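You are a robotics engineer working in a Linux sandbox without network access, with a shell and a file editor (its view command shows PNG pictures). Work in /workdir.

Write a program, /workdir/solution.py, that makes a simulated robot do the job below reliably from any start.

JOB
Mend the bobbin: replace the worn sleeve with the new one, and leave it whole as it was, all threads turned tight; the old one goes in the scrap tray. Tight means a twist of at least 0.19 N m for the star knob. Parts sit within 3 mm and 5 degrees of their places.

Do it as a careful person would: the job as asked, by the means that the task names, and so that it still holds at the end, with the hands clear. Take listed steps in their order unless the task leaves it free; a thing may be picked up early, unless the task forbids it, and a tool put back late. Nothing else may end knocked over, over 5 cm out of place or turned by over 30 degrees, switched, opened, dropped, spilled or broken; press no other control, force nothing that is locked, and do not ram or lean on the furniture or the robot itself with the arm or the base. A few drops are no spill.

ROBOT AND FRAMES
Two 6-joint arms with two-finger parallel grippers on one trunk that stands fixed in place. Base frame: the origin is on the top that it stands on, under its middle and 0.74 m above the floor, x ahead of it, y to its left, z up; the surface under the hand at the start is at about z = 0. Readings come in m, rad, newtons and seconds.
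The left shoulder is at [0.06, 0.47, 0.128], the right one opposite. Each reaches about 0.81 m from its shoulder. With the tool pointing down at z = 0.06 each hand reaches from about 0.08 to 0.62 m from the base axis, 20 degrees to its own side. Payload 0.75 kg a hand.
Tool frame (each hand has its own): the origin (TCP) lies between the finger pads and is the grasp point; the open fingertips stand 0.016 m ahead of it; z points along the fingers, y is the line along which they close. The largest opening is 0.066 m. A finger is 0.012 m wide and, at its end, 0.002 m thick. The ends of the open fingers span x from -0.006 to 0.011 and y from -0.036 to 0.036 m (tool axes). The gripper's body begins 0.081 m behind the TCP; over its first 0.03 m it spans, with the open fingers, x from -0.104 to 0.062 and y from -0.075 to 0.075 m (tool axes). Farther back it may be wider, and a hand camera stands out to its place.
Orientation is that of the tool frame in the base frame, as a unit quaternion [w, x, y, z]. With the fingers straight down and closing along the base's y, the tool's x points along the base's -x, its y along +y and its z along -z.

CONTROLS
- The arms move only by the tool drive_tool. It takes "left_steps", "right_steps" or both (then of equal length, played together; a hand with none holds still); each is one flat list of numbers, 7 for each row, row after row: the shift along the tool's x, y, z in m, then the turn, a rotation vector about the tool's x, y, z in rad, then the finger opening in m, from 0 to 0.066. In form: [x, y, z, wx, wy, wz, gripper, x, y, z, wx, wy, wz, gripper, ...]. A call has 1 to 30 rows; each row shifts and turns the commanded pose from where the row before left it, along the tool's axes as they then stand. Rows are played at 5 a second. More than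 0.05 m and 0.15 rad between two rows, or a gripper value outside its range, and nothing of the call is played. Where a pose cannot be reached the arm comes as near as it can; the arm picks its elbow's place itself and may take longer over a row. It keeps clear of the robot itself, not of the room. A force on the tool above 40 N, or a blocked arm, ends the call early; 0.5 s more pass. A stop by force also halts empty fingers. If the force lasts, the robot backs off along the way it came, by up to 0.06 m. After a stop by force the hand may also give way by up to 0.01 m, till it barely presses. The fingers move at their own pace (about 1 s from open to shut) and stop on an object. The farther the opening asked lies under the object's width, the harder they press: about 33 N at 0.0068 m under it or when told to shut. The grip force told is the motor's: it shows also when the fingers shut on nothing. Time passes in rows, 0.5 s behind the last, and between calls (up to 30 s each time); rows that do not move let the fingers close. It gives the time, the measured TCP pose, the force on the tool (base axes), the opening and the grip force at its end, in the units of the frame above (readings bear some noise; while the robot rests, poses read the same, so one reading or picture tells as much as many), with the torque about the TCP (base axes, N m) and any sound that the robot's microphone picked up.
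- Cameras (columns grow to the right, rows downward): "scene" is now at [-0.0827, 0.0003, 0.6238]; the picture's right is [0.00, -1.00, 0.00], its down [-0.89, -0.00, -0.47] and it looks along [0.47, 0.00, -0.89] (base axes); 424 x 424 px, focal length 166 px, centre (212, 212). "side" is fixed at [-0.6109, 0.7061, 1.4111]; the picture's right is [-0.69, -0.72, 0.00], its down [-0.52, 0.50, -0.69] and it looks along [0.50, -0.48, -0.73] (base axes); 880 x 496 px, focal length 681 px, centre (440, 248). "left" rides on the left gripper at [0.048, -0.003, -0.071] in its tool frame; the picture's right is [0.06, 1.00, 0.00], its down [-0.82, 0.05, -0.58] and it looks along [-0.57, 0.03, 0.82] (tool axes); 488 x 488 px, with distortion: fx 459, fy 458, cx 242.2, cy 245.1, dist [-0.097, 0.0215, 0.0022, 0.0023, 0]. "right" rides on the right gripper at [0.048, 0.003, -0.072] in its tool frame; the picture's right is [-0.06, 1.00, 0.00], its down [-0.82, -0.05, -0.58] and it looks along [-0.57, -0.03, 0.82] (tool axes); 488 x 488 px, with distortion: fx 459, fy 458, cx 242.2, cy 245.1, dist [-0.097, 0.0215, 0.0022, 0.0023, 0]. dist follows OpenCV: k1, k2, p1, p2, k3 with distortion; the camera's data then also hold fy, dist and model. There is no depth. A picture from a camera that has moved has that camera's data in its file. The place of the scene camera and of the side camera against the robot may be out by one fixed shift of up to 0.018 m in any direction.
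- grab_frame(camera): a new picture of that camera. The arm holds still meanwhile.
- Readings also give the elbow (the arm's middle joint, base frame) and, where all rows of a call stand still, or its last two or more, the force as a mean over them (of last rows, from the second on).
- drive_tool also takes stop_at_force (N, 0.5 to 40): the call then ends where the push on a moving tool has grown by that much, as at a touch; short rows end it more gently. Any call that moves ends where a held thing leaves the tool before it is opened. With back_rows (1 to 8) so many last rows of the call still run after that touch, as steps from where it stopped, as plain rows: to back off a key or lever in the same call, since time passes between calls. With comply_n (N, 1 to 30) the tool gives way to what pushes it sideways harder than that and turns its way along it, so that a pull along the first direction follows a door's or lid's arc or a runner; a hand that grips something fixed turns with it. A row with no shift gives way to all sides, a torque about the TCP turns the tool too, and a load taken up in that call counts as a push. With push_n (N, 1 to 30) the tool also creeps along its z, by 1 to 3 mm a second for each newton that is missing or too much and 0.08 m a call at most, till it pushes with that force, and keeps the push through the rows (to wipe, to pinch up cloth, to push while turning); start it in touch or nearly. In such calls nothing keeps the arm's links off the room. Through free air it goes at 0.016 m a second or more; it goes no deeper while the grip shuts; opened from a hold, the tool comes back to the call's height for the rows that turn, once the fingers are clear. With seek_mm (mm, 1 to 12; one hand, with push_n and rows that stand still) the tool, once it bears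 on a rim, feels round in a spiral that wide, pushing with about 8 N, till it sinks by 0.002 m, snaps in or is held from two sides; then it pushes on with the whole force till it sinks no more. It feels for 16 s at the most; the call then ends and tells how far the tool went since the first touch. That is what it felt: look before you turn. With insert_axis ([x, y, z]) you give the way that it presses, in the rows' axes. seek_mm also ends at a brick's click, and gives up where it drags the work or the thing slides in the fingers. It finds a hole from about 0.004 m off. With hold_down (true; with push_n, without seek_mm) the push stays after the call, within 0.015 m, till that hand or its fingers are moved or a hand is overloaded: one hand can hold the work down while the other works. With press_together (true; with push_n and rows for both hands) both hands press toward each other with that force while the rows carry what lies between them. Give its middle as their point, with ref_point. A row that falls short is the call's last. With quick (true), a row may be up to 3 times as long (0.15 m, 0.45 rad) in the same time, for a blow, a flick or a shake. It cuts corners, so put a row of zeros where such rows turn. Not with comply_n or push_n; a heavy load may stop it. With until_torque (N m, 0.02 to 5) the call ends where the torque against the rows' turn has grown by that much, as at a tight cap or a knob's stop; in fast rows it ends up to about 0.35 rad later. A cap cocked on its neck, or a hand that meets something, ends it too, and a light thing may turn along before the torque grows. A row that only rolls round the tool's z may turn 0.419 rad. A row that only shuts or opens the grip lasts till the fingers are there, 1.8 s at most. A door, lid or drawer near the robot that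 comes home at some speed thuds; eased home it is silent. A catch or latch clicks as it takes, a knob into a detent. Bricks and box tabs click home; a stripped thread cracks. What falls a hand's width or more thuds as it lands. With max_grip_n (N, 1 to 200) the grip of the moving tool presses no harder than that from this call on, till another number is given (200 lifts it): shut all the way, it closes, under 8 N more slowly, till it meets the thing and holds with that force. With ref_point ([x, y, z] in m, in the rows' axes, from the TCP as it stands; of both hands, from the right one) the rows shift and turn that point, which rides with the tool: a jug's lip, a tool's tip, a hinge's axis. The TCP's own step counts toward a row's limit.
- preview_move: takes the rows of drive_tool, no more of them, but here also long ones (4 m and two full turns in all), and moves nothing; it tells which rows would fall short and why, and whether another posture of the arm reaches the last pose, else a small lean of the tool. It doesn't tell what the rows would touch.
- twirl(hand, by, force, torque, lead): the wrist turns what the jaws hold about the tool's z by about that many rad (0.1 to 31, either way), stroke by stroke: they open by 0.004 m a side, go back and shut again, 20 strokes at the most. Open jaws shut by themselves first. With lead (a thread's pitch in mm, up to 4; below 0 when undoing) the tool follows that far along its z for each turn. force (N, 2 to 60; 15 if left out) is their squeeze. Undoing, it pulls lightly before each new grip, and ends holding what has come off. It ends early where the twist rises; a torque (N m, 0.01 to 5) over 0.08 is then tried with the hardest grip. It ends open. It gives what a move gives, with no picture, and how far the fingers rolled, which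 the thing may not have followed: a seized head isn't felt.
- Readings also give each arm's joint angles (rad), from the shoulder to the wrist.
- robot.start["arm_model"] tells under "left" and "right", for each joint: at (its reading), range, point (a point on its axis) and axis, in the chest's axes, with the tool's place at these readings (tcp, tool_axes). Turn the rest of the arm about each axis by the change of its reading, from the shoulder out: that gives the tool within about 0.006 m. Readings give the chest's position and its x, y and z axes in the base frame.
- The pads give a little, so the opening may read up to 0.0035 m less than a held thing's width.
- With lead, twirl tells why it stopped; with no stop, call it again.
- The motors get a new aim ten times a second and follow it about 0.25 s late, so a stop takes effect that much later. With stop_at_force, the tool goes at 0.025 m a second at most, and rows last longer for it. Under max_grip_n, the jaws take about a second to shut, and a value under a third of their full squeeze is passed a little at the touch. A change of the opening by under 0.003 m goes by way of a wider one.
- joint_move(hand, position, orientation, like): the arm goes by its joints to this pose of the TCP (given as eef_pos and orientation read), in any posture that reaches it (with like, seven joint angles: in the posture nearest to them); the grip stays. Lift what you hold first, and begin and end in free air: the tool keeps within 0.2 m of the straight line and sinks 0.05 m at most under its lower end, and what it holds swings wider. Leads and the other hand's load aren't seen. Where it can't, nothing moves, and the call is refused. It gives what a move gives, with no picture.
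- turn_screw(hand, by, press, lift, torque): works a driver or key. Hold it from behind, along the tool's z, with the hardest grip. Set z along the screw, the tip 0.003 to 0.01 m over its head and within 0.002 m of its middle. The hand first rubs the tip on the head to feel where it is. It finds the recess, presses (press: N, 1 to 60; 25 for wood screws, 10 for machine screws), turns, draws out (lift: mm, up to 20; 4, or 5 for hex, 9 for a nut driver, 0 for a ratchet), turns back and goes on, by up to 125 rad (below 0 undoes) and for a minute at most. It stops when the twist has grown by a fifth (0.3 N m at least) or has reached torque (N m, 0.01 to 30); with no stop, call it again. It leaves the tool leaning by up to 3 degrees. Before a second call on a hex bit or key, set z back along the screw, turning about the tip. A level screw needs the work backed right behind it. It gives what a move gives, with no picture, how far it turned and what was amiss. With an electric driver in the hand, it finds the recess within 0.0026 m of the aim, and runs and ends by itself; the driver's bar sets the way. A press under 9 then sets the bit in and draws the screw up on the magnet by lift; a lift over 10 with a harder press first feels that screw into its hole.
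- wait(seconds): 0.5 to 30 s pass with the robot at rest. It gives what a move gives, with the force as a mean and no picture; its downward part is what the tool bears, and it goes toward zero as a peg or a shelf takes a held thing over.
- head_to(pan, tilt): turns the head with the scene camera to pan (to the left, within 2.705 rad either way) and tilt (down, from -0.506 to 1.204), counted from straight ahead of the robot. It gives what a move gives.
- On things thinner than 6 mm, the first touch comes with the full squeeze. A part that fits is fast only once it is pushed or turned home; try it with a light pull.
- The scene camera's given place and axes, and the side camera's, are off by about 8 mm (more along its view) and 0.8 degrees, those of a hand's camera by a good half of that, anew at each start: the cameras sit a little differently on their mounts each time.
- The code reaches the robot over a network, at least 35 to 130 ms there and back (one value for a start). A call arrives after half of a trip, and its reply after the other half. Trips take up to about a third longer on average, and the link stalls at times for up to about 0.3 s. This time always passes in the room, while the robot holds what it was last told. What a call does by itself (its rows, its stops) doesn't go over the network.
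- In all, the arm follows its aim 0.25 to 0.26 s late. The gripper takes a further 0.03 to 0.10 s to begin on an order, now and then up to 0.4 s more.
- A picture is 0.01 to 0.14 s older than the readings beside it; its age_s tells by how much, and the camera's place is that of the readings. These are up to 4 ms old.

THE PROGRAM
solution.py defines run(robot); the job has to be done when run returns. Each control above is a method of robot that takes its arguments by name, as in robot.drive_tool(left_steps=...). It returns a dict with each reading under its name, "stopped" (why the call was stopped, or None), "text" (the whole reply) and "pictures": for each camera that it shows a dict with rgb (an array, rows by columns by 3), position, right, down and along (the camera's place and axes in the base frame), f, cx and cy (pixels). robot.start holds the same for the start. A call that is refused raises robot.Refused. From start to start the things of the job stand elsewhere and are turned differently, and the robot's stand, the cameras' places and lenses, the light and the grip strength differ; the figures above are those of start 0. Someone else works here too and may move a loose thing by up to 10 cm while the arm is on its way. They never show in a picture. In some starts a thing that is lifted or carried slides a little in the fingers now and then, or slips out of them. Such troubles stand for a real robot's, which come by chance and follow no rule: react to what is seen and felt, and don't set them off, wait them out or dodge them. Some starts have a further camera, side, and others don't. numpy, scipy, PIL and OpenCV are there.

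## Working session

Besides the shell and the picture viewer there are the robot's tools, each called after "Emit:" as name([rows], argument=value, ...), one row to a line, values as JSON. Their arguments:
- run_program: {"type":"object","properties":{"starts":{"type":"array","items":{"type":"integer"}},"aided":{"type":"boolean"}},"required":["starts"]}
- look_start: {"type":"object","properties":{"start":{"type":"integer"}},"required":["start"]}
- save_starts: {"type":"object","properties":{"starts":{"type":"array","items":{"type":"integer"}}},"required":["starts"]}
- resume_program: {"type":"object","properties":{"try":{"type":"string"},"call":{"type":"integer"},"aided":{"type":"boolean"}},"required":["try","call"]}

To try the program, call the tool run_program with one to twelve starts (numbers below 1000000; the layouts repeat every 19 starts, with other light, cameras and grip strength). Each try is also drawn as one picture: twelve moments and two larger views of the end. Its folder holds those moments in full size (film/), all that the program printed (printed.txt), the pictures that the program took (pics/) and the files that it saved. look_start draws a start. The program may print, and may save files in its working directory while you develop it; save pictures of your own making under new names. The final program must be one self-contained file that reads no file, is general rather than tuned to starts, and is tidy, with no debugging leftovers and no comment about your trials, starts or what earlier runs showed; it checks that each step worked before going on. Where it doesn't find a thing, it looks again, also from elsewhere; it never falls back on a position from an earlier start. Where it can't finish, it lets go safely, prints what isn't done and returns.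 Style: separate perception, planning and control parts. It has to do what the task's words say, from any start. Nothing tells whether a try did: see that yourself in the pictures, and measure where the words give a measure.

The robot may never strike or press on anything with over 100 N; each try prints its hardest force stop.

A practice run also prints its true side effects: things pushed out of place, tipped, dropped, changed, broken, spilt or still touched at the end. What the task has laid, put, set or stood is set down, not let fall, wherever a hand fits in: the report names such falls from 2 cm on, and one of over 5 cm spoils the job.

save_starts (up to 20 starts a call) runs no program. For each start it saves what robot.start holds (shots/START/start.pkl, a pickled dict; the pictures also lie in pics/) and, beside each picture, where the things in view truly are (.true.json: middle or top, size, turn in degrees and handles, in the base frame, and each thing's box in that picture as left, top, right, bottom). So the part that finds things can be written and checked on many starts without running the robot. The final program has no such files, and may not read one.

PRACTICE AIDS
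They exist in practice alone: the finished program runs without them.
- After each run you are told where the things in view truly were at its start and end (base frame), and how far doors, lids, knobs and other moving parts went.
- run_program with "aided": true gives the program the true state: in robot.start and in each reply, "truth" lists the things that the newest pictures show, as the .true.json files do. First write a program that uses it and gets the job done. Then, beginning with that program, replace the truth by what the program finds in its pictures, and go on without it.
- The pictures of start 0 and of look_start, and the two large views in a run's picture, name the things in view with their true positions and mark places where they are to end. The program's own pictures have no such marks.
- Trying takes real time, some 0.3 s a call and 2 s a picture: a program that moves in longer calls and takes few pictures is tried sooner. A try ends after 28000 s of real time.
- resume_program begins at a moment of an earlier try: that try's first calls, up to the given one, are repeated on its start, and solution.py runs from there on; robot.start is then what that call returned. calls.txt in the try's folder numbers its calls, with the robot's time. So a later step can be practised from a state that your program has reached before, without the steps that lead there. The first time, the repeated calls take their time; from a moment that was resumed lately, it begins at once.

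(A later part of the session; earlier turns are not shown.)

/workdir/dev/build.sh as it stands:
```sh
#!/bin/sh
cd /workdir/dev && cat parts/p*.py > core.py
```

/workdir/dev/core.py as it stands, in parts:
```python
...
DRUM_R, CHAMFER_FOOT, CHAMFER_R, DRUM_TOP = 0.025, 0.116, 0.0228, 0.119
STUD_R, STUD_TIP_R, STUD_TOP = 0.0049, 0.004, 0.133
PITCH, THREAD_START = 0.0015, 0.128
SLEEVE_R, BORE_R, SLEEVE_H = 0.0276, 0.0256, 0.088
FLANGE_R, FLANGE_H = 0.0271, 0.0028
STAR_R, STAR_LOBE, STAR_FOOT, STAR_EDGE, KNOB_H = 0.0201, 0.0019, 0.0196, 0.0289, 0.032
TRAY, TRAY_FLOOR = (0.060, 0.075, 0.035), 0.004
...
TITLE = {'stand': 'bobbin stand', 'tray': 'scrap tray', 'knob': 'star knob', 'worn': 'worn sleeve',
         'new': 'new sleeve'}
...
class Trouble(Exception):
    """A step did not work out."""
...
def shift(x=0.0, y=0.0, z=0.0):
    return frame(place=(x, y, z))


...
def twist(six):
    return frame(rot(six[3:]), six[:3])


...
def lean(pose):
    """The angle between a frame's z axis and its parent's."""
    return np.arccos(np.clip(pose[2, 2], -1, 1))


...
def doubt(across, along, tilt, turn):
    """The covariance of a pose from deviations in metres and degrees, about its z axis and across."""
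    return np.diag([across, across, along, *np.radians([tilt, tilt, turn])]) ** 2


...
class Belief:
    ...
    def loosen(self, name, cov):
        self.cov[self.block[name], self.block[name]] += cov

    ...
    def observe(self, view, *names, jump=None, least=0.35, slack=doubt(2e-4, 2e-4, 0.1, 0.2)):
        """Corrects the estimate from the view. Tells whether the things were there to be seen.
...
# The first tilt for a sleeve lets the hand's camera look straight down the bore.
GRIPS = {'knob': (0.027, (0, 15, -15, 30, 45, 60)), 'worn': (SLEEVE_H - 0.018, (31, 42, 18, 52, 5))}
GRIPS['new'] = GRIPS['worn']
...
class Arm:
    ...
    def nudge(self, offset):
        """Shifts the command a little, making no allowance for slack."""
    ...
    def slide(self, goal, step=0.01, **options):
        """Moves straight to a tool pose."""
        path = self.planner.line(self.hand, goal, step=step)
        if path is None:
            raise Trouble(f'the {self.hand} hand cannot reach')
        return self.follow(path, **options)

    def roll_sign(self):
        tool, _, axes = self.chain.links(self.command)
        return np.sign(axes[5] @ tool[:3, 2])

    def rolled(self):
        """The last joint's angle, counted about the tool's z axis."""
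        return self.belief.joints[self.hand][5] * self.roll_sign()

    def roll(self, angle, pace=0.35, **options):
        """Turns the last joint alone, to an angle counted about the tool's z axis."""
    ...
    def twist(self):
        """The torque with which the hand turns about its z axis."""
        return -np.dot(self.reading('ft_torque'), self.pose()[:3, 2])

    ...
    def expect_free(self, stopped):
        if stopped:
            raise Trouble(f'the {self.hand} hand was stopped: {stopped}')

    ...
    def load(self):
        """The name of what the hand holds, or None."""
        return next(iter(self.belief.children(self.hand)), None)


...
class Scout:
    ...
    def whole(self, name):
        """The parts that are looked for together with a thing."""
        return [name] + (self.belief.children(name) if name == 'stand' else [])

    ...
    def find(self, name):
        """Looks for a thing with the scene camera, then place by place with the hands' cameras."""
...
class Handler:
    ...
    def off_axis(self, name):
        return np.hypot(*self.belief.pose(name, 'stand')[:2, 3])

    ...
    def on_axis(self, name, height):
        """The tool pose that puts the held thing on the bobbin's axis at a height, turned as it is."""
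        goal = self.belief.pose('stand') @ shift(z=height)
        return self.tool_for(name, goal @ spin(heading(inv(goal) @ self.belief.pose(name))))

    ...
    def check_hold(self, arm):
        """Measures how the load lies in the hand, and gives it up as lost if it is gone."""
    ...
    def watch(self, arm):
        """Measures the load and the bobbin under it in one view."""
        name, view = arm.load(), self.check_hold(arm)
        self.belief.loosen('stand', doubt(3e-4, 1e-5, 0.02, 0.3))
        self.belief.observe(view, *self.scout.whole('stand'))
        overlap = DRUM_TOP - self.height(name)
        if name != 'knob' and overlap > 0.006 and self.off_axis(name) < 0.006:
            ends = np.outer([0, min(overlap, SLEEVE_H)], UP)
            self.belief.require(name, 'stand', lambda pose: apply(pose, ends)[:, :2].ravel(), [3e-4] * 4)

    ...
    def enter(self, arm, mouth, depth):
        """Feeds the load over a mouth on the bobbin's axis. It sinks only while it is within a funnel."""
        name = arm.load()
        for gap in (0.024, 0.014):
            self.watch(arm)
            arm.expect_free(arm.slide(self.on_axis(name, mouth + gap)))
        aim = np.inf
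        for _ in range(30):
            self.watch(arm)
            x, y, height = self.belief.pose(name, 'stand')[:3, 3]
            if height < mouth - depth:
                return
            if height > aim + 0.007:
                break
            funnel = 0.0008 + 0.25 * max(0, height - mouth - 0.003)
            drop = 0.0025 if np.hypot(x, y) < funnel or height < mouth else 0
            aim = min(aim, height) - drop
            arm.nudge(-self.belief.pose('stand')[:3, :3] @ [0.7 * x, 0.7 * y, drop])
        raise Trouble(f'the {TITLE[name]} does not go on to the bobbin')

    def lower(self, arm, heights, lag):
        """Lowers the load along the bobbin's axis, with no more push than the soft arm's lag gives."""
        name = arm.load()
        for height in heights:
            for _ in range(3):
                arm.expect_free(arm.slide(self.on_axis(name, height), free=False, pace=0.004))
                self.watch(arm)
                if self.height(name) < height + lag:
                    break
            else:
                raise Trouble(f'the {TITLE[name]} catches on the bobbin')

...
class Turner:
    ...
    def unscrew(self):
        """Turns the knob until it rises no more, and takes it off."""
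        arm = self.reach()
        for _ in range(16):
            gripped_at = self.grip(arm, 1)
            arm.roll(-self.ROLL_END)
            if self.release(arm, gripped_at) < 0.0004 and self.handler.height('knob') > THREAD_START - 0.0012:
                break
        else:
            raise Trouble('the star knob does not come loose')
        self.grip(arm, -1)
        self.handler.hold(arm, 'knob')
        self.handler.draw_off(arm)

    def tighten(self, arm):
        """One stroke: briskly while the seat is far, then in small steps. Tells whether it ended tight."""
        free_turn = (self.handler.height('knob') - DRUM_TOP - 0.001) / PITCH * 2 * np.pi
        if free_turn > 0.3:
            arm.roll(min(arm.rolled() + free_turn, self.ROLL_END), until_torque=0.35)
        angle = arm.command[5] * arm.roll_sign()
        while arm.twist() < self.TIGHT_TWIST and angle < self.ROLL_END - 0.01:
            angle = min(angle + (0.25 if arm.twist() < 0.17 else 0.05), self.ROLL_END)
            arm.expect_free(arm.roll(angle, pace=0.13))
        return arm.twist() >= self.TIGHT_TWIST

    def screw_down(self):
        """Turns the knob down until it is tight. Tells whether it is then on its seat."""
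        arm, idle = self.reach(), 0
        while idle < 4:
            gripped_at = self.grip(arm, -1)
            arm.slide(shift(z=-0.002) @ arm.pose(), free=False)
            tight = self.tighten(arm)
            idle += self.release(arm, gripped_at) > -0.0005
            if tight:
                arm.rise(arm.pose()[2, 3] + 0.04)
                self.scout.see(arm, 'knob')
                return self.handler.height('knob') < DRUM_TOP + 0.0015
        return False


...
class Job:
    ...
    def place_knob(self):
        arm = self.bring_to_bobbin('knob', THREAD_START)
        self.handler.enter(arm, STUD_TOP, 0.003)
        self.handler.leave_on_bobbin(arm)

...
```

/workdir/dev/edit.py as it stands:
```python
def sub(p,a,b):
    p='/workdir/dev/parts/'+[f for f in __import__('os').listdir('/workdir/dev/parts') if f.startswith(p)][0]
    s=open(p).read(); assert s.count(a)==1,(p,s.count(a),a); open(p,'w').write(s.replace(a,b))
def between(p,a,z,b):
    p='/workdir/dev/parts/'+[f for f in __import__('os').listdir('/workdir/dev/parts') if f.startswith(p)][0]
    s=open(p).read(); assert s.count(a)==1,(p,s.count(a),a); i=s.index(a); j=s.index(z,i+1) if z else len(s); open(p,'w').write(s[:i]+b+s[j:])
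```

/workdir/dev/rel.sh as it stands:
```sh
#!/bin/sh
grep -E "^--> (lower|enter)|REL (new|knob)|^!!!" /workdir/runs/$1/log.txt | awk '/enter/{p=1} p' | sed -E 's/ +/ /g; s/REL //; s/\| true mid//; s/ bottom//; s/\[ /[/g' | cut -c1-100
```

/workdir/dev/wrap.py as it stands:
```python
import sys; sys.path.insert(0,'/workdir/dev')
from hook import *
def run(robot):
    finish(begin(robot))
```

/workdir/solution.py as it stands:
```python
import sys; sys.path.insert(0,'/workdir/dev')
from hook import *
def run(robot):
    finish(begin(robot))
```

Emit:
run_program(starts=[1,8,9,10,11,12], aided=true)

```text
start 1: the program ran to its end; ended at 716 s after 318 calls; force stops 0; side effects: none; picture: runs/023_start1/film.png
truly, at the start (base frame, m): new sleeve middle [0.103, -0.019, 0.044], turned -13.0 degrees; star knob middle [0.265, 0.02, 0.135], turned -90.0 degrees; worn sleeve middle [0.265, 0.02, 0.074], turned -90.0 degrees; drum scrap top [0.265, 0.25, 0.004], turned -87.0 degrees; bobbin stand middle [0.265, 0.02, 0.067], turned -90.0 degrees; scrap tray middle [0.265, 0.25, 0.018], turned -87.0 degrees; leaflet middle [0.371, -0.333, 0.133], turned -90.0 degrees
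truly, at the end (base frame, m): new sleeve middle [0.265, 0.02, 0.074], turned -114.0 degrees; star knob middle [0.265, 0.02, 0.135], turned 117.0 degrees; worn sleeve middle [0.266, 0.249, 0.048], turned -59.0 degrees; drum scrap top [0.265, 0.25, 0.004], turned -87.0 degrees; leaflet middle [0.371, -0.333, 0.133], turned -90.0 degrees; scrap tray middle [0.265, 0.25, 0.018], turned -87.0 degrees
  step 01_survey_the_table call 0 t=0
  step 02_unscrew_the_star_knob call 15 t=34.8
  step 03_put_the_star_knob_aside call 95 t=223.1
  step 04_put_the_worn_sleeve_in_the_tray call 105 t=245.7
  step 05_fit_the_new_sleeve call 140 t=315.4
  step 06_put_the_star_knob_back call 208 t=472.0
  step 07_tighten_the_star_knob call 247 t=561.0
[call 318 t=716.1] END done

start 8: the program ran to its end; ended at 642 s after 306 calls; force stops 0; side effects: none; picture: runs/023_start8/film.png
truly, at the start (base frame, m): new sleeve middle [0.234, -0.214, 0.044], turned 86.0 degrees; star knob middle [0.165, -0.08, 0.135], turned -90.0 degrees; worn sleeve middle [0.165, -0.08, 0.074], turned -90.0 degrees; drum scrap top [0.165, 0.15, 0.004], turned -87.0 degrees; leaflet middle [0.502, -0.414, 0.133], turned -109.0 degrees; bobbin stand middle [0.165, -0.08, 0.067], turned -90.0 degrees; leaflet middle [0.409, 0.83, 0.133], turned -90.0 degrees
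truly, at the end (base frame, m): new sleeve middle [0.165, -0.079, 0.074], turned 36.0 degrees; star knob middle [0.165, -0.079, 0.135], turned -81.0 degrees; worn sleeve middle [0.164, 0.149, 0.048], turned -137.0 degrees; drum scrap top [0.165, 0.15, 0.004], turned -87.0 degrees; leaflet middle [0.502, -0.414, 0.133], turned -109.0 degrees
  step 01_survey_the_table call 0 t=0
  step 02_unscrew_the_star_knob call 15 t=23.6
  step 03_put_the_star_knob_aside call 82 t=194.4
  step 04_put_the_worn_sleeve_in_the_tray call 92 t=222.2
  step 05_fit_the_new_sleeve call 134 t=319.0
  step 06_put_the_star_knob_back call 190 t=418.8
  step 07_tighten_the_star_knob call 228 t=481.0
[call 306 t=641.6] END done

start 9: the program ran to its end; ended at 680 s after 302 calls; force stops 0; side effects: none; picture: runs/023_start9/film.png
truly, at the start (base frame, m): new sleeve middle [0.305, -0.172, 0.044], turned 135.0 degrees; star knob middle [0.165, -0.08, 0.135], turned -90.0 degrees; worn sleeve middle [0.165, -0.08, 0.074], turned -90.0 degrees; drum scrap top [0.165, 0.15, 0.004], turned -87.0 degrees; leaflet middle [0.445, -0.468, 0.133], turned -79.0 degrees; bobbin stand middle [0.165, -0.08, 0.067], turned -90.0 degrees; scrap tray middle [0.165, 0.15, 0.018], turned -87.0 degrees
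truly, at the end (base frame, m): new sleeve middle [0.165, -0.08, 0.074], turned 92.0 degrees; star knob middle [0.165, -0.08, 0.135], turned 37.0 degrees; worn sleeve middle [0.165, 0.149, 0.048], turned -136.0 degrees; drum scrap top [0.165, 0.15, 0.004], turned -87.0 degrees; leaflet middle [0.445, -0.468, 0.133], turned -79.0 degrees
  step 01_survey_the_table call 0 t=0
  step 02_unscrew_the_star_knob call 15 t=29.7
  step 03_put_the_star_knob_aside call 77 t=193.9
  step 04_put_the_worn_sleeve_in_the_tray call 87 t=220.7
  step 05_fit_the_new_sleeve call 130 t=318.3
[call 135 t=340.8] Could not fit the new sleeve this time: the new sleeve is not where it was
  step 06_find_the_new_sleeve call 138 t=346.7
  step 07_fit_the_new_sleeve call 147 t=377.4
  step 08_put_the_star_knob_back call 200 t=468.2
  step 09_tighten_the_star_knob call 238 t=535.4
[call 302 t=679.9] END done

start 10: the program ran to its end; ended at 709 s after 335 calls; force stops 0; side effects: none; picture: runs/023_start10/film.png
truly, at the start (base frame, m): new sleeve middle [0.151, -0.173, 0.044], turned 24.0 degrees; star knob middle [0.215, -0.03, 0.135], turned -90.0 degrees; worn sleeve middle [0.215, -0.03, 0.074], turned -90.0 degrees; drum scrap top [0.215, 0.2, 0.004], turned -87.0 degrees; bobbin stand middle [0.215, -0.03, 0.067], turned -90.0 degrees; scrap tray middle [0.215, 0.2, 0.018], turned -87.0 degrees; leaflet middle [0.434, -0.336, 0.133], turned -78.0 degrees
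truly, at the end (base frame, m): new sleeve middle [0.215, -0.029, 0.074], turned -16.0 degrees; star knob middle [0.215, -0.03, 0.135], turned -63.0 degrees; worn sleeve middle [0.215, 0.199, 0.048], turned -130.0 degrees; drum scrap top [0.215, 0.2, 0.004], turned -87.0 degrees; leaflet middle [0.434, -0.336, 0.133], turned -78.0 degrees; scrap tray middle [0.215, 0.2, 0.018], turned -87.0 degrees
  step 01_survey_the_table call 0 t=0
  step 02_unscrew_the_star_knob call 17 t=35.6
  step 03_put_the_star_knob_aside call 102 t=237.9
  step 04_put_the_worn_sleeve_in_the_tray call 112 t=260.2
  step 05_fit_the_new_sleeve call 159 t=378.9
  step 06_put_the_star_knob_back call 219 t=484.6
  step 07_tighten_the_star_knob call 255 t=543.5
[call 335 t=708.6] END done

start 11: the program ran to its end; ended at 819 s after 456 calls; force stops 0; side effects: none; picture: runs/023_start11/film.png
truly, at the start (base frame, m): new sleeve middle [0.254, -0.41, 0.044], turned 130.0 degrees; star knob middle [0.265, -0.08, 0.135], turned -90.0 degrees; worn sleeve middle [0.265, -0.08, 0.074], turned -90.0 degrees; drum scrap top [0.265, 0.15, 0.004], turned -87.0 degrees; leaflet middle [0.546, -0.404, 0.133], turned -84.0 degrees; bobbin stand middle [0.265, -0.08, 0.067], turned -90.0 degrees; leaflet middle [0.509, 0.83, 0.133], turned -90.0 degrees
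truly, at the end (base frame, m): new sleeve middle [0.265, -0.08, 0.074], turned 80.0 degrees; star knob middle [0.264, -0.08, 0.135], turned 129.0 degrees; worn sleeve middle [0.265, 0.149, 0.048], turned -128.0 degrees; drum scrap top [0.265, 0.15, 0.004], turned -87.0 degrees; leaflet middle [0.546, -0.404, 0.133], turned -84.0 degrees
  step 01_survey_the_table call 0 t=0
  step 02_unscrew_the_star_knob call 15 t=25.3
  step 03_put_the_star_knob_aside call 89 t=202.3
  step 04_put_the_worn_sleeve_in_the_tray call 98 t=222.8
  step 05_fit_the_new_sleeve call 144 t=327.4
[call 188 t=402.9] Could not fit the new sleeve this time: the new sleeve does not go on to the bobbin
  step 06_fit_the_new_sleeve call 190 t=405.5
[call 218 t=440.4] Could not fit the new sleeve this time: the new sleeve does not go on to the bobbin
  step 07_fit_the_new_sleeve call 220 t=442.8
[call 246 t=475.1] Could not fit the new sleeve this time: the new sleeve does not go on to the bobbin
  step 08_fit_the_new_sleeve call 248 t=477.6
[call 286 t=523.5] Could not fit the new sleeve this time: the new sleeve does not go on to the bobbin
  step 09_fit_the_new_sleeve call 288 t=525.9
  step 10_put_the_star_knob_back call 335 t=587.7
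  step 11_tighten_the_star_knob call 374 t=655.8
[call 456 t=819.3] END done

start 12: the program ran to its end; ended at 584 s after 297 calls; force stops 0; side effects: none; picture: runs/023_start12/film.png
truly, at the start (base frame, m): new sleeve middle [0.266, -0.364, 0.044], turned -160.0 degrees; star knob middle [0.215, -0.13, 0.135], turned -90.0 degrees; worn sleeve middle [0.215, -0.13, 0.074], turned -90.0 degrees; drum scrap top [0.215, 0.1, 0.004], turned -87.0 degrees; leaflet middle [0.486, -0.447, 0.133], turned -109.0 degrees; bobbin stand middle [0.215, -0.13, 0.067], turned -90.0 degrees; leaflet middle [0.459, 0.78, 0.133], turned -90.0 degrees
truly, at the end (base frame, m): new sleeve middle [0.214, -0.131, 0.074], turned -140.0 degrees; star knob middle [0.214, -0.131, 0.135], turned -53.0 degrees; worn sleeve middle [0.215, 0.102, 0.048], turned -129.0 degrees; drum scrap top [0.215, 0.1, 0.004], turned -87.0 degrees; leaflet middle [0.486, -0.447, 0.133], turned -109.0 degrees; leaflet middle [0.459, 0.78, 0.133], turned -90.0 degrees
  step 01_survey_the_table call 0 t=0
  step 02_unscrew_the_star_knob call 13 t=18.6
  step 03_put_the_star_knob_aside call 87 t=190.3
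  step 04_put_the_worn_sleeve_in_the_tray call 98 t=218.0
  step 05_fit_the_new_sleeve call 134 t=287.4
  step 06_put_the_star_knob_back call 188 t=376.1
  step 07_tighten_the_star_knob call 224 t=433.3
[call 297 t=583.9] END done
```

```bash
cd /workdir; dev/rel.sh 023_start11 | head -48
```

```text
--> enter right 0.119 0.007
 new [2.1 -0.9 159.8] tilt [-0. 0.4]  [2. 0. 160.] tilt 0
 new [0.8 -1.2 141.4] tilt [-0. 0.3]  [1. -1. 142.] tilt 0
 new [0. 0.4 133.5] tilt [-0.1 -0.4]  [0. 0. 134.] tilt 0
 new [-0.5 -0.1 132.1] tilt [-0.1 -0.4]  [0. 0. 133.] tilt 0
 new [-0.3 0.1 131.1] tilt [-0.2 -0.4]  [0. 0. 132.] tilt 0
 new [-0.4 0. 129.7] tilt [-0.2 -0.5]  [0. 0. 130.] tilt 1
 new [-0.5 -0. 127.5] tilt [-0.3 -0.6]  [0. 0. 128.] tilt 1
 new [-0.2 0.4 127.1] tilt [-0.4 -0.8]  [0. 0. 128.] tilt 1
 new [-1. -0.5 122.6] tilt [-0.4 -0.8]  [-1. -1. 123.] tilt 1
 new [-1.1 -0.6 122.5] tilt [-0.4 -0.8]  [-1. -1. 123.] tilt 1
 new [-1.1 -0.7 122.6] tilt [-0.4 -0.8]  [-1. -1. 123.] tilt 1
 new [-0.9 -0.6 122.9] tilt [-0.4 -0.9]  [-1. -1. 124.] tilt 1
 new [-0.4 -0. 123.8] tilt [-0.5 -1. ]  [0. 0. 124.] tilt 1
 new [-0.1 0.3 124. ] tilt [-0.5 -1. ]  [0. 0. 125.] tilt 1
!!! Could not fit the new sleeve this time: the new sleeve does not go on to the bobbin
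 new [2.5 -0.1 143.1] tilt [0.4 0.7]  [3. 1. 144.] tilt 1
--> enter right 0.119 0.007
 new [2.7 0.5 153.2] tilt [0.7 1.1]  [4. 2. 154.] tilt 1
 new [1.8 0.5 143.9] tilt [-0. 0.1]  [2. 1. 145.] tilt 0
 new [0.2 -1.3 133.8] tilt [-0. 0.1]  [1. -1. 135.] tilt 0
 new [-0. -1.1 131. ] tilt [-0.1 -0.1]  [0. -1. 132.] tilt 0
 new [0.6 -0.3 130.7] tilt [-0.3 -0.3]  [1. 0. 131.] tilt 0
 new [0.1 -0.5 128.4] tilt [-0.2 -0.3]  [0. -1. 129.] tilt 0
 new [-0.2 0.3 126.8] tilt [-0.4 -0.4]  [0. 0. 128.] tilt 1
 new [-0.7 -0. 123.9] tilt [-0.3 -0.4]  [-1. 0. 125.] tilt 0
 new [-1.1 -0.3 122.7] tilt [-0.4 -0.5]  [-1. 0. 123.] tilt 1
 new [-1.2 -0.4 122.7] tilt [-0.5 -0.5]  [-1. -1. 123.] tilt 1
 new [-1.2 -0.5 122.7] tilt [-0.5 -0.6]  [-1. -1. 123.] tilt 1
 new [-0.8 0. 123.3] tilt [-0.5 -0.7]  [-1. 0. 124.] tilt 1
 new [-0.2 -0. 123.7] tilt [-0.6 -0.8]  [0. 0. 124.] tilt 1
!!! Could not fit the new sleeve this time: the new sleeve does not go on to the bobbin
 new [1.3 0.4 143.6] tilt [0.4 0.5]  [2. 1. 144.] tilt 1
--> enter right 0.119 0.007
 new [1.3 -0.6 153.4] tilt [0.5 0.8]  [2. 0. 154.] tilt 1
 new [1.5 -0.3 143.9] tilt [0.1 0.2]  [2. 0. 145.] tilt 0
 new [0.6 1.6 133.4] tilt [-0. -0.4]  [1. 2. 134.] tilt 0
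 new [-0.2 1. 131.1] tilt [-0. -0.4]  [0. 1. 132.] tilt 0
 new [-0.8 0.2 129.2] tilt [0. -0.4]  [0. 0. 130.] tilt 0
 new [-1.1 -0. 127.9] tilt [-0. -0.5]  [-1. 0. 129.] tilt 0
 new [-0.7 0.3 127.3] tilt [-0.1 -0.6]  [0. 0. 128.] tilt 1
 new [0.1 0.6 126.3] tilt [-0.3 -0.8]  [0. 0. 127.] tilt 1
 new [0.5 -0.4 123.2] tilt [-0.3 -0.9]  [1. -1. 124.] tilt 1
 new [0.2 -0.7 120.8] tilt [-0.2 -0.9]  [0. -1. 122.] tilt 1
 new [-0.1 -1.3 118.7] tilt [-0.3 -0.9]  [0. -2. 119.] tilt 1
 new [1. -0.3 118.3] tilt [-0.5 -1.1]  [1. -1. 119.] tilt 1
!!! Could not fit the new sleeve this time: the new sleeve does not go on to the bobbin
 new [0.6 -1.2 137.9] tilt [0.4 0.7]  [1. 0. 139.] tilt 1
```

```bash
cd /workdir; dev/rel.sh 023_start1 | grep -v "lower"; dev/rel.sh 023_start8 | grep -v "lower" | head -12
```

```text
--> enter right 0.119 0.007
 new [0.8 2.6 165.9] tilt [-2.3 -2.5]  [-1. 0. 167.] tilt 3
 new [0.2 0.1 145.2] tilt [-0.1 -0.2]  [0. -1. 146.] tilt 0
 new [0.1 0.3 133.8] tilt [0.1 0.1]  [0. 0. 135.] tilt 0
 new [0.4 0.8 131.3] tilt [0.2 0.1]  [0. 0. 132.] tilt 0
 new [-0.1 -0.4 127.1] tilt [0.3 0.3]  [0. -1. 128.] tilt 0
 new [0.2 -0.1 125.6] tilt [0.2 0.2]  [0. 0. 127.] tilt 0
 new [0.3 0.3 123.2] tilt [0.2 0.1]  [0. 0. 124.] tilt 0
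 new [0.5 -0. 120.8] tilt [0.2 0.2]  [1. 0. 122.] tilt 0
 new [0.1 -0.3 118. ] tilt [0.3 0.1]  [0. -1. 119.] tilt 0
 new [0.5 -0.4 116.1] tilt [0.2 0.1]  [1. -1. 117.] tilt 0
 new [0.5 0. 114.3] tilt [0. -0.1]  [0. 0. 115.] tilt 0
 new [-0. -0.1 111.1] tilt [0.5 0.4]  [0. 0. 112.] tilt 0
 new [0. -0. 98.8] tilt [-0.2 0.2]  [0. 0. 99.] tilt 0
 new [-0. -0.1 88.9] tilt [0.1 0.3]  [0. 0. 90.] tilt 0
 new [0.3 -6.2 78. ] tilt [0.5 5.2]  [0. 0. 78.] tilt 1
 new [-0. -0.1 65.9] tilt [0.3 0.3]  [0. 0. 67.] tilt 1
 new [0. -0.1 52.4] tilt [-0.1 0.2]  [0. 0. 53.] tilt 0
 new [0. -0.1 39.9] tilt [0. 0.2]  [0. 0. 41.] tilt 0
 new [0. -0. 28.8] tilt [0. 0.1]  [0. 0. 30.] tilt 0
--> enter left 0.133 0.003
 knob [1.7 6.1 160.4] tilt [2.4 3.9]  [2. 8. 161.] tilt 5
 knob [-0.1 0.9 157.3] tilt [-0.3 0.2]  [0. 1. 157.] tilt 1
 knob [-1. -0.8 148.2] tilt [0.2 0.2]  [-1. 0. 147.] tilt 1
 knob [0.3 -0.3 145.9] tilt [0.2 0.2]  [1. 0. 145.] tilt 1
 knob [0.4 -0.4 143.7] tilt [0.2 0.2]  [1. 0. 143.] tilt 1
 knob [0.2 0.5 138.9] tilt [0.3 -0. ]  [1. 1. 138.] tilt 1
 knob [0.2 0.2 136.7] tilt [0.3 0.1]  [1. 1. 136.] tilt 1
 knob [0.3 -0.1 134.3] tilt [0.2 0.1]  [1. 0. 133.] tilt 1
 knob [0.2 -0.1 132.2] tilt [0.2 0.1]  [1. 0. 131.] tilt 1
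 knob [-0.3 -0.6 129.1] tilt [0. -0.1]  [0. 0. 128.] tilt 0
!!! END done
--> enter right 0.119 0.007
 new [2.3 -4.9 164.5] tilt [-0.2 0.2]  [2. -6. 166.] tilt 0
 new [-0.3 -0.3 144.2] tilt [-0.1 0.2]  [-1. -1. 145.] tilt 0
 new [-0. 0.1 133. ] tilt [-0.1 -0.1]  [0. 0. 134.] tilt 0
 new [-0. 0.1 130.9] tilt [-0.1 -0.1]  [0. -1. 132.] tilt 0
 new [-0. 0.2 127.7] tilt [-0.1 -0.2]  [0. 0. 129.] tilt 0
 new [0.2 -0.8 124.5] tilt [0. -0.2]  [0. -1. 125.] tilt 0
 new [0.6 -0. 122.9] tilt [-0. -0.3]  [1. -1. 123.] tilt 0
 new [0.4 -0.1 120.4] tilt [0.1 -0.3]  [0. -1. 121.] tilt 0
 new [0.2 -0.5 117.2] tilt [0. -0.3]  [0. -1. 118.] tilt 0
 new [-0.6 0.5 115.8] tilt [0.2 -0.3]  [0. 0. 116.] tilt 0
 new [-0.4 0.4 113.8] tilt [0.2 -0.3]  [0. 0. 114.] tilt 0
```

```bash
cd /workdir; n=$(grep -n "REL new bottom \[ *0.3 *-6.2" runs/023_start1/log.txt | cut -d: -f1); sed -n "$((n-16)),$((n+12))p" runs/023_start1/log.txt | grep -v lead | sed -E 's/ +/ /g' | cut -c1-220
```

```text
 REL new bottom [ 0. -0. 98.8] tilt [-0.2 0.2] | true mid [ 0. 0. 99.] tilt 0
[194] t=448.2 right rows 9 sum [-9.3 0.4 20. ] roll -0.01 g 0.0 -> [0.2734, 0.0177, 0.1526] j7 -2.414 F [0.3, 0.8, 3.0] T [-0.25, 0.11, -0.12] op 0.0535 6.9 
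 fit right 195 new 0.68 n=67 each [0.68] |u| 0.3 [ 0.6 -0.4 0. ][-0.3 -0.5 0. ] 1.19s
 fit right 195 new 0.72 n=67 each [0.72] |u| 0.4 [ 2.7 -0.3 0. ][-0.2 -2. -0. ] 0.61s
 new: [0.2638 0.0264 0.1337] tilt 2.62 yaw -100 | in right: [-34.5 1.7 60.4] ax [ 0.5 -0.023 -0.866] | true [0.265, 0.021, 0.134] tilt 0 yaw -113.0
 fit right 195 stand 0.68 n=68 each [0.68] |u| 0.4 [ 0.2 -0. 0.1][ 0. 0. -0.] 0.04s
 stand: [0.264 0.0266 0.0672] tilt 0.56 yaw 2 | true [0.265, 0.021, 0.067] tilt 0 yaw -90.0
 REL new bottom [-0. -0.1 88.9] tilt [0.1 0.3] | true mid [ 0. 0. 90.] tilt 0
[196] t=451.3 right rows 6 sum [-5.9 -0.5 10.6] roll -0.00 g 0.0 -> [0.2739, 0.0178, 0.1413] j7 -2.4 F [-0.1, -0.2, 5.1] T [-0.23, 0.14, -0.14] op 0.0537 7.3 
 fit right 197 new 0.65 n=68 each [0.65] |u| 0.7 [ 0.7 -0.6 0.2][-0.6 -0.8 0. ] 1.34s
 fit right 197 new 0.72 n=73 each [0.72] |u| 1.3 [6.8 0.6 0.6][ 0.3 -5.2 -0. ] 0.36s
 new: [0.2649 0.0248 0.1227] tilt 5.73 yaw -100 | in right: [-36.8 5.1 58.5] ax [ 0.535 -0.066 -0.842] | true [0.265, 0.021, 0.122] tilt 1 yaw -113.0
 fit right 197 stand 0.76 n=66 each [0.76] |u| 0.7 [ 0.3 -0.1 0.2][ 0. -0. -0.] 0.04s
 stand: [0.2641 0.0265 0.0673] tilt 0.57 yaw 2 | true [0.265, 0.021, 0.067] tilt 0 yaw -90.0
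 REL new bottom [ 0.3 -6.2 78. ] tilt [0.5 5.2] | true mid [ 0. 0. 78.] tilt 1
[198] t=454.4 right rows 6 sum [-2.2 -0.7 2.6] roll 0.03 g 0.0 -> [0.2739, 0.0174, 0.1273] j7 -2.353 F [1.7, 6.0, 1.9] T [-0.36, -0.1, -0.07] op 0.0533 6.3 
 fit right 199 new 0.62 n=67 each [0.62] |u| 2.5 [-0. -0.2 1.4][ 0.3 -0.4 0. ] 0.76s
 fit right 199 new 0.70 n=68 each [0.7] |u| 0.8 [0.9 1. 1.6][ 1.2 -1.1 0. ] 0.34s
 new: [0.2656 0.0265 0.1113] tilt 2.57 yaw -99 | in right: [-35.9 6.4 57.1] ax [ 0.534 -0.094 -0.84 ] | true [0.265, 0.021, 0.111] tilt 1 yaw -113.0
 fit right 199 stand 0.84 n=87 each [0.84] |u| 0.8 [0.4 0.4 0.4][ 0.1 -0. -0.5] 0.81s
 stand: [0.2642 0.0266 0.0673] tilt 0.56 yaw 1 | true [0.265, 0.021, 0.067] tilt 0 yaw -90.0
 REL new bottom [-0. -0.1 65.9] tilt [0.3 0.3] | true mid [ 0. 0. 67.] tilt 1
[200] t=458.4 right rows 8 sum [-12.8 -0.6 18.9] roll -0.02 g 0.0 -> [0.2736, 0.0168, 0.1142] j7 -2.33 F [1.0, 0.9, 3.4] T [-0.26, 0.03, -0.11] op 0.0532 6.8 
 fit right 201 new 0.65 n=68 each [0.65] |u| 0.6 [ 0.4 -0.2 0.3][ 0. -0.3 0. ] 0.69s
 fit right 201 new 0.70 n=68 each [0.7] |u| 0.5 [1.7 1. 0.5][ 0.9 -1.2 0. ] 0.39s
```

```bash
cd /workdir; cat > dev/tw.py <<'EOF'
import re,sys,glob
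for r in sys.argv[1:]:
    L=open(r+'/log.txt').read(); L=L[L.rfind('--> reach'):]
    blocks=L.split('--> tighten')[1:]
    print(r,len(blocks),'strokes')
    for b in blocks[-2:]:
        b=b.split('<-- tighten')[0]
        rows=re.findall(r'roll (\S+) g.*?j7 (\S+) F .*? T \[.*?, .*?, (\S+)\] op (\S+)',b)
        print('   ',' '.join(f'{float(j):.2f}:{float(t):.2f}' for _,j,t,o in rows[-11:]),rows[-1][3] if rows else '')
EOF
python3 dev/tw.py runs/021_* runs/023_*
```

```text
runs/021_start1 8 strokes
    -2.79:0.07 0.0373
    0.82:-0.15 0.72:1.30 0.0389
runs/021_start3 8 strokes
    2.77:0.05 2.79:0.06 0.0375
    -2.21:0.03 -1.96:0.14 -1.71:0.09 -1.46:0.07 -1.22:0.16 -0.99:0.34 -0.95:0.41 -0.90:0.40 -0.85:0.41 -0.82:0.57 0.0374
runs/021_start7 8 strokes
    2.79:0.07 0.0374
    -1.69:0.12 -1.45:0.25 -1.42:0.30 -1.36:0.28 -1.32:0.35 -1.28:0.35 -1.23:0.43 -1.18:0.37 -1.15:0.56 0.0377
runs/023_start1 8 strokes
    -2.79:0.00 0.0376
    1.06:0.39 1.02:0.49 1.00:0.76 0.0378
runs/023_start10 8 strokes
    2.79:0.04 0.0374
    -0.10:0.19 -0.06:0.25 -0.02:0.26 0.03:0.27 0.08:0.29 0.13:0.38 0.17:0.41 0.22:0.37 0.27:0.46 0.28:0.81 0.0374
runs/023_start11 8 strokes
    2.79:0.05 0.0376
    -1.59:0.07 -1.36:0.33 -1.32:0.36 -1.27:0.35 -1.22:0.36 -1.18:0.43 -1.14:0.54 0.0374
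runs/023_start12 8 strokes
    2.79:0.02 0.0375
    -1.39:0.19 -1.34:0.24 -1.30:0.30 -1.26:0.33 -1.21:0.36 -1.16:0.40 -1.11:0.40 -1.07:0.41 -1.04:0.73 0.0373
runs/023_start8 8 strokes
    2.76:0.04 2.79:0.00 0.0375
    -2.22:0.03 -1.97:0.05 -1.74:0.18 -1.69:0.27 -1.64:0.29 -1.59:0.32 -1.55:0.34 -1.49:0.38 -1.46:0.45 -1.44:0.70 0.0375
runs/023_start9 8 strokes
    2.79:0.04 0.0376
    -1.38:-0.25 -1.29:1.21 0.0392
```

```bash
cd /workdir; tail -42 runs/023_start9/log.txt | grep -v -E "lead|park|travel" | sed -E 's/ +/ /g' | cut -c1-260 | head -28; grep -h ">>" runs/02*/log.txt | cut -c1-150 | sed -E 's/[0-9]+(\.[0-9]+)?/N/g' | sort | uniq -c | sort -rn | head
```

```text
[291] t=656.2 right rows 18 sum [0. 0. 0.] roll -5.26 g 0.066 -> [0.1664, -0.0826, 0.1478] j7 -2.45 F [0.9, -0.9, 2.5] T [-0.21, 0.05, -0.01] op 0.0654 0.0 
[292] t=657.4 right rows 3 sum [-0.4 -2.6 -2.9] roll 0.01 g 0.066 -> [0.1647, -0.0824, 0.1486] j7 -2.447 F [-1.2, -5.8, -2.6] T [0.24, -0.15, 0.01] op 0.0654 0.0 
[293] t=659.6 right rows 3 sum [0. 0. 0.] roll 0.00 g 0.0 {'max_grip_n': 25} -> [0.1646, -0.0822, 0.1487] j7 -2.445 F [-1.1, -4.8, 0.1] T [0.17, -0.03, -0.02] op 0.0376 22.3 
<-- grip = -2.445774735066936
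[294] t=660.8 right rows 3 sum [-1. 0.8 4.8] roll 0.00 g 0.0 -> [0.1646, -0.0822, 0.1486] j7 -2.445 F [1.0, 2.9, 11.7] T [-0.53, 0.03, 0.0] op 0.0376 22.8 
--> tighten right
[295] t=662.4 right rows 6 sum [0. 0. 0.] roll 1.29 g 0.0 {'until_torque': 0.35} -> [0.164, -0.0817, 0.1483] j7 -1.382 F [-0.6, -0.5, 0.7] T [0.21, -0.12, -0.25] op 0.0382 24.6 stopped in row 6 (right hand): the torque grew by the amount asked; the commanded p
 >> stopped in row 6 (right hand): the torque grew by the amount asked; the commanded pose is now the measured one
[296] t=663.8 right rows 4 sum [0. 0. 0.] roll 0.25 g 0.0 -> [0.1628, -0.0808, 0.1481] j7 -1.286 F [1.8, 2.9, 0.1] T [-0.27, 0.1, 1.21] op 0.0392 27.2 
<-- tighten = True
--> release right -2.445774735066936
[297] t=665.4 right rows 3 sum [0. 0. 0.] roll 0.00 g 0.066 {'max_grip_n': 25} -> [0.1643, -0.0814, 0.1482] j7 -1.159 F [0.2, 3.2, 0.5] T [0.02, -0.09, 0.06] op 0.066 0.1 
 fit right 298 stand+knob+new 0.82 n=208 each [0.83, 0.82, 0.79] |u| 2.3 [ 0.4 -0.7 0. ][-0. 0. -1.3] [-1.1 -0.1 0.2][-0. -0. 7.6] [ 0.7 -0.2 0.1][ 0. -0. -1.2] 1.06s
 fit right 298 stand+knob+new 0.82 n=209 each [0.85, 0.82, 0.8] |u| 1.4 [ 0.5 -0.7 0.2][ 0. -0. -1.3] [-1.1 -0.1 0.2][-0. -0. 7.6] [ 0.7 -0.2 0.2][ 0. -0. -1.3] 0.41s
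 stand: [ 0.1681 -0.0807 0.0667] tilt 0.19 yaw -0 | true [0.165, -0.08, 0.067] tilt 0 yaw -91.0
 knob: [ 0.1684 -0.0809 0.1364] tilt 0.21 yaw 127 | in stand: [ 0.1 -0.2 120.2] ax [ 0. -0. 1.] | true [0.165, -0.08, 0.135] tilt 0 yaw 37.0
 new: [ 0.1683 -0.0809 0.0735] tilt 0.26 yaw -41 | in stand: [ 0.2 -0.1 29.3] ax [ 0.001 -0.002 1. ] | true [0.165, -0.08, 0.074] tilt 0 yaw 92.0
<-- release = -0.00010454197121929909
[299] t=669.2 right rows 8 sum [ -1.7 -2.1 -54.4] roll -0.03 g 0.066 -> [0.1649, -0.0815, 0.1944] j7 -1.176 F [0.2, 1.1, -4.4] T [0.19, -0.03, -0.02] op 0.066 0.0 
 fit right 300 stand+knob+new 0.86 n=169 each [0.92, 0.87, 0.7] |u| 0.9 [ 0.3 -0.5 -0.2][-0.1 -0. -0.1] [-0.5 0. -0.3][ 0. 0. -0.] [ 0.5 -0.2 -0.2][-0. -0. -0.1] 1.28s
 fit right 300 stand+knob+new 0.87 n=168 each [0.94, 0.88, 0.69] |u| 0.4 [ 0.2 -0.4 -0.4][-0. 0. -0.2] [-0.4 0. -0.4][ 0. -0. -0.1] [ 0.5 -0.1 -0.4][-0. 0. -0.1] 0.56s
 stand: [ 0.1682 -0.0807 0.0667] tilt 0.21 yaw -0 | true [0.165, -0.08, 0.067] tilt 0 yaw -91.0
 knob: [ 0.1686 -0.081 0.1363] tilt 0.25 yaw 127 | in stand: [ 0.1 -0.2 120.2] ax [ 0. -0.001 1. ] | true [0.165, -0.08, 0.135] tilt 0 yaw 37.0
 new: [ 0.1685 -0.0809 0.0735] tilt 0.28 yaw -41 | in stand: [ 0.2 -0.1 29.3] ax [ 0.001 -0.002 1. ] | true [0.165, -0.08, 0.074] tilt 0 yaw 92.0
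=== end 09_tighten_the_star_knob cpu 15.9
[301] t=677.3 right rows 30 sum [ 346.5 -143.9 -123.8] roll 2.05 g 0.066 -> [0.2983, -0.4137, 0.314] j7 -0.215 F [5.8, 2.0, 3.1] T [0.05, -0.25, 0.02] op 0.066 0.0 
[302] t=679.9 right rows 10 sum [ 44.6 -44.4 -15.3] roll 0.44 g 0.066 -> [0.2645, -0.4689, 0.3285] j7 -0.005 F [4.5, 0.1, 3.7] T [-0.05, -0.23, 0.0] op 0.066 0.0 
 left joint err deg [-0.38 0.13 0.19 1.51 -1.55 -1.72] mount [-0.5 4.6 -2.3] [-0.33 -0.03 0.12] sd [0.4 0.5 0.6] cam in tool [ 0.0453 -0.0028 -0.0764] bias [ -3. -1. -10. -0. -3. -3.]
      1       >> stopped in row N (right hand): the torque grew by the amount asked; the commanded pose is now the measured one
      1       >> stopped in row N (left hand): the torque grew by the amount asked; the commanded pose is now the measured one
```

```bash
cd /workdir; for r in runs/021_* runs/023_*; do echo -n "$r: "; python3 - $r <<'EOF'
import re,sys
L=open(sys.argv[1]+'/log.txt').read()
def hs(txt,n): return [float(m.split()[2]) for m in re.findall(n+r': \[.*?in stand: \[(.*?)\]',txt)]
a=L[L.find('checkpoint 02'):L.find('checkpoint 03')]; z=L[L.rfind('--> reach'):]
print('\n   unscrew',hs(a,'knob')[::2],'\n   screw',hs(z,'knob'),'new',hs(z,'new')[-1])
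EOF
done
```

```text
runs/021_start1: 
   unscrew [119.1, 119.4, 119.5, 122.2, 124.9, 127.5, 129.1] 
   screw [128.7, 128.8, 127.9, 126.6, 125.5, 124.2, 123.0, 121.7, 120.4, 120.0, 120.0] new 29.6
runs/021_start3: 
   unscrew [119.1, 119.3, 119.4, 122.0, 124.6, 127.0, 128.7] 
   screw [128.6, 128.7, 127.6, 126.5, 125.2, 123.8, 122.3, 121.2, 119.9, 119.6, 119.6] new 29.3
runs/021_start7: 
   unscrew [119.1, 119.1, 119.4, 122.2, 124.9, 127.5, 129.3] 
   screw [128.8, 128.9, 127.8, 126.5, 125.3, 124.0, 122.7, 121.6, 120.2, 119.8, 119.9] new 29.5
runs/023_start1: 
   unscrew [119.1, 119.4, 119.5, 122.2, 124.7, 127.2, 128.7] 
   screw [128.8, 128.9, 127.8, 126.7, 125.3, 124.1, 122.7, 121.7, 120.3, 119.9, 119.9] new 29.5
runs/023_start10: 
   unscrew [119.1, 119.2, 119.3, 122.0, 124.6, 127.0, 128.9] 
   screw [128.9, 128.9, 128.0, 126.8, 125.4, 124.3, 122.9, 121.7, 120.6, 119.8, 119.8] new 29.6
runs/023_start11: 
   unscrew [119.1, 119.3, 119.4, 122.4, 125.1, 127.7, 129.2] 
   screw [128.7, 128.7, 127.6, 126.1, 124.9, 123.7, 122.5, 121.3, 120.2, 119.7, 119.7] new 29.4
runs/023_start12: 
   unscrew [119.0, 119.3, 119.5, 122.7, 125.1, 127.9, 129.1] 
   screw [128.8, 128.8, 127.8, 126.8, 125.2, 124.1, 122.9, 121.4, 120.3, 119.9, 119.9] new 29.7
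runs/023_start8: 
   unscrew [119.0, 119.1, 119.3, 122.0, 124.8, 127.4, 128.9] 
   screw [129.0, 129.1, 127.8, 126.5, 125.3, 124.0, 122.7, 121.2, 120.0, 119.8, 119.8] new 28.9
runs/023_start9: 
   unscrew [119.2, 119.4, 119.6, 122.3, 124.8, 127.4, 129.0] 
   screw [129.4, 129.4, 128.1, 126.9, 125.7, 124.2, 123.1, 121.7, 120.3, 120.2, 120.2] new 29.3
```

```bash
cd /workdir/dev && python3 - <<'EOF'
from edit import *
sub('p0','FLANGE_R, FLANGE_H = 0.0271, 0.0028','FLANGE_R, FLANGE_H = 0.0271, 0.0037')
sub('p0','0.0201, 0.0019, 0.0196, 0.0289, 0.032','0.0201, 0.0019, 0.0205, 0.0298, 0.0329')
sub('p4',"GRIPS = {'knob': (0.027,","GRIPS = {'knob': (0.028,")
sub('p6','''        name, view = arm.load(), self.check_hold(arm)
        self.belief.loosen('stand', doubt(3e-4, 1e-5, 0.02, 0.3))
        self.belief.observe(view, *self.scout.whole('stand'))
        overlap = DRUM_TOP - self.height(name)
        if name != 'knob' and overlap > 0.006 and self.off_axis(name) < 0.006:
''','''        name, view = arm.load(), self.check_hold(arm)
        self.belief.loosen('stand', doubt(3e-4, 1e-5, 0.02, 0.3))
        self.belief.observe(view, *self.scout.whole('stand'))
        overlap = DRUM_TOP - self.height(name)
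        if name != 'knob' and overlap > 0.006 and self.off_axis(name) < min(0.004 + overlap / 2, 0.025):
''')
between('p6','        for gap in (0.024, 0.014):','    def lower(self','''        for gap in (0.026, 0.018):
            self.watch(arm)
            arm.expect_free(arm.slide(self.on_axis(name, mouth + gap)))
        arm.expect_free(arm.slide(shift(z=-0.006) @ arm.pose()))
        lowest, stalls = np.inf, 0
        for _ in range(30):
            self.watch(arm)
            pose = self.belief.pose(name, 'stand')
            x, y, height = pose[:3, 3]
            if height < mouth - depth:
                return
            if height < lowest - 0.001:
                lowest, stalls = height, 0
            if stalls > 3 or lean(pose) > 0.06:
                break
            sinks = height < mouth or np.hypot(x, y) < 0.0009 + 0.25 * max(0, height - mouth - 0.003)
            stalls += sinks and height < mouth + 0.002
            arm.nudge(-self.belief.pose('stand')[:3, :3] @ [0.7 * x, 0.7 * y, 0.0025 * sinks])
        raise Trouble(f'the {TITLE[name]} does not go on to the bobbin')

''')
sub('p6',"self.handler.enter(arm, STUD_TOP, 0.003)","self.handler.enter(arm, STUD_TOP, 0.0035)")
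sub('p6',"self.handler.height('knob') > THREAD_START - 0.0012","self.handler.height('knob') > THREAD_START - 0.0015")
between('p6',"        if free_turn > 0.3:","    def screw_down",'''        stiff = free_turn > 0.3 and arm.roll(min(arm.rolled() + free_turn, self.ROLL_END), until_torque=0.35)
        angle = arm.command[5] * arm.roll_sign()
        while arm.twist() < self.TIGHT_TWIST and angle < self.ROLL_END - 0.01:
            angle = min(angle + (0.03 if stiff or arm.twist() > 0.17 else 0.2), self.ROLL_END)
            arm.expect_free(arm.roll(angle, pace=0.13))
        return arm.twist() >= self.TIGHT_TWIST

''')
EOF
./build.sh; cd ..; cp dev/wrap.py solution.py
```

```text
(no output)
```

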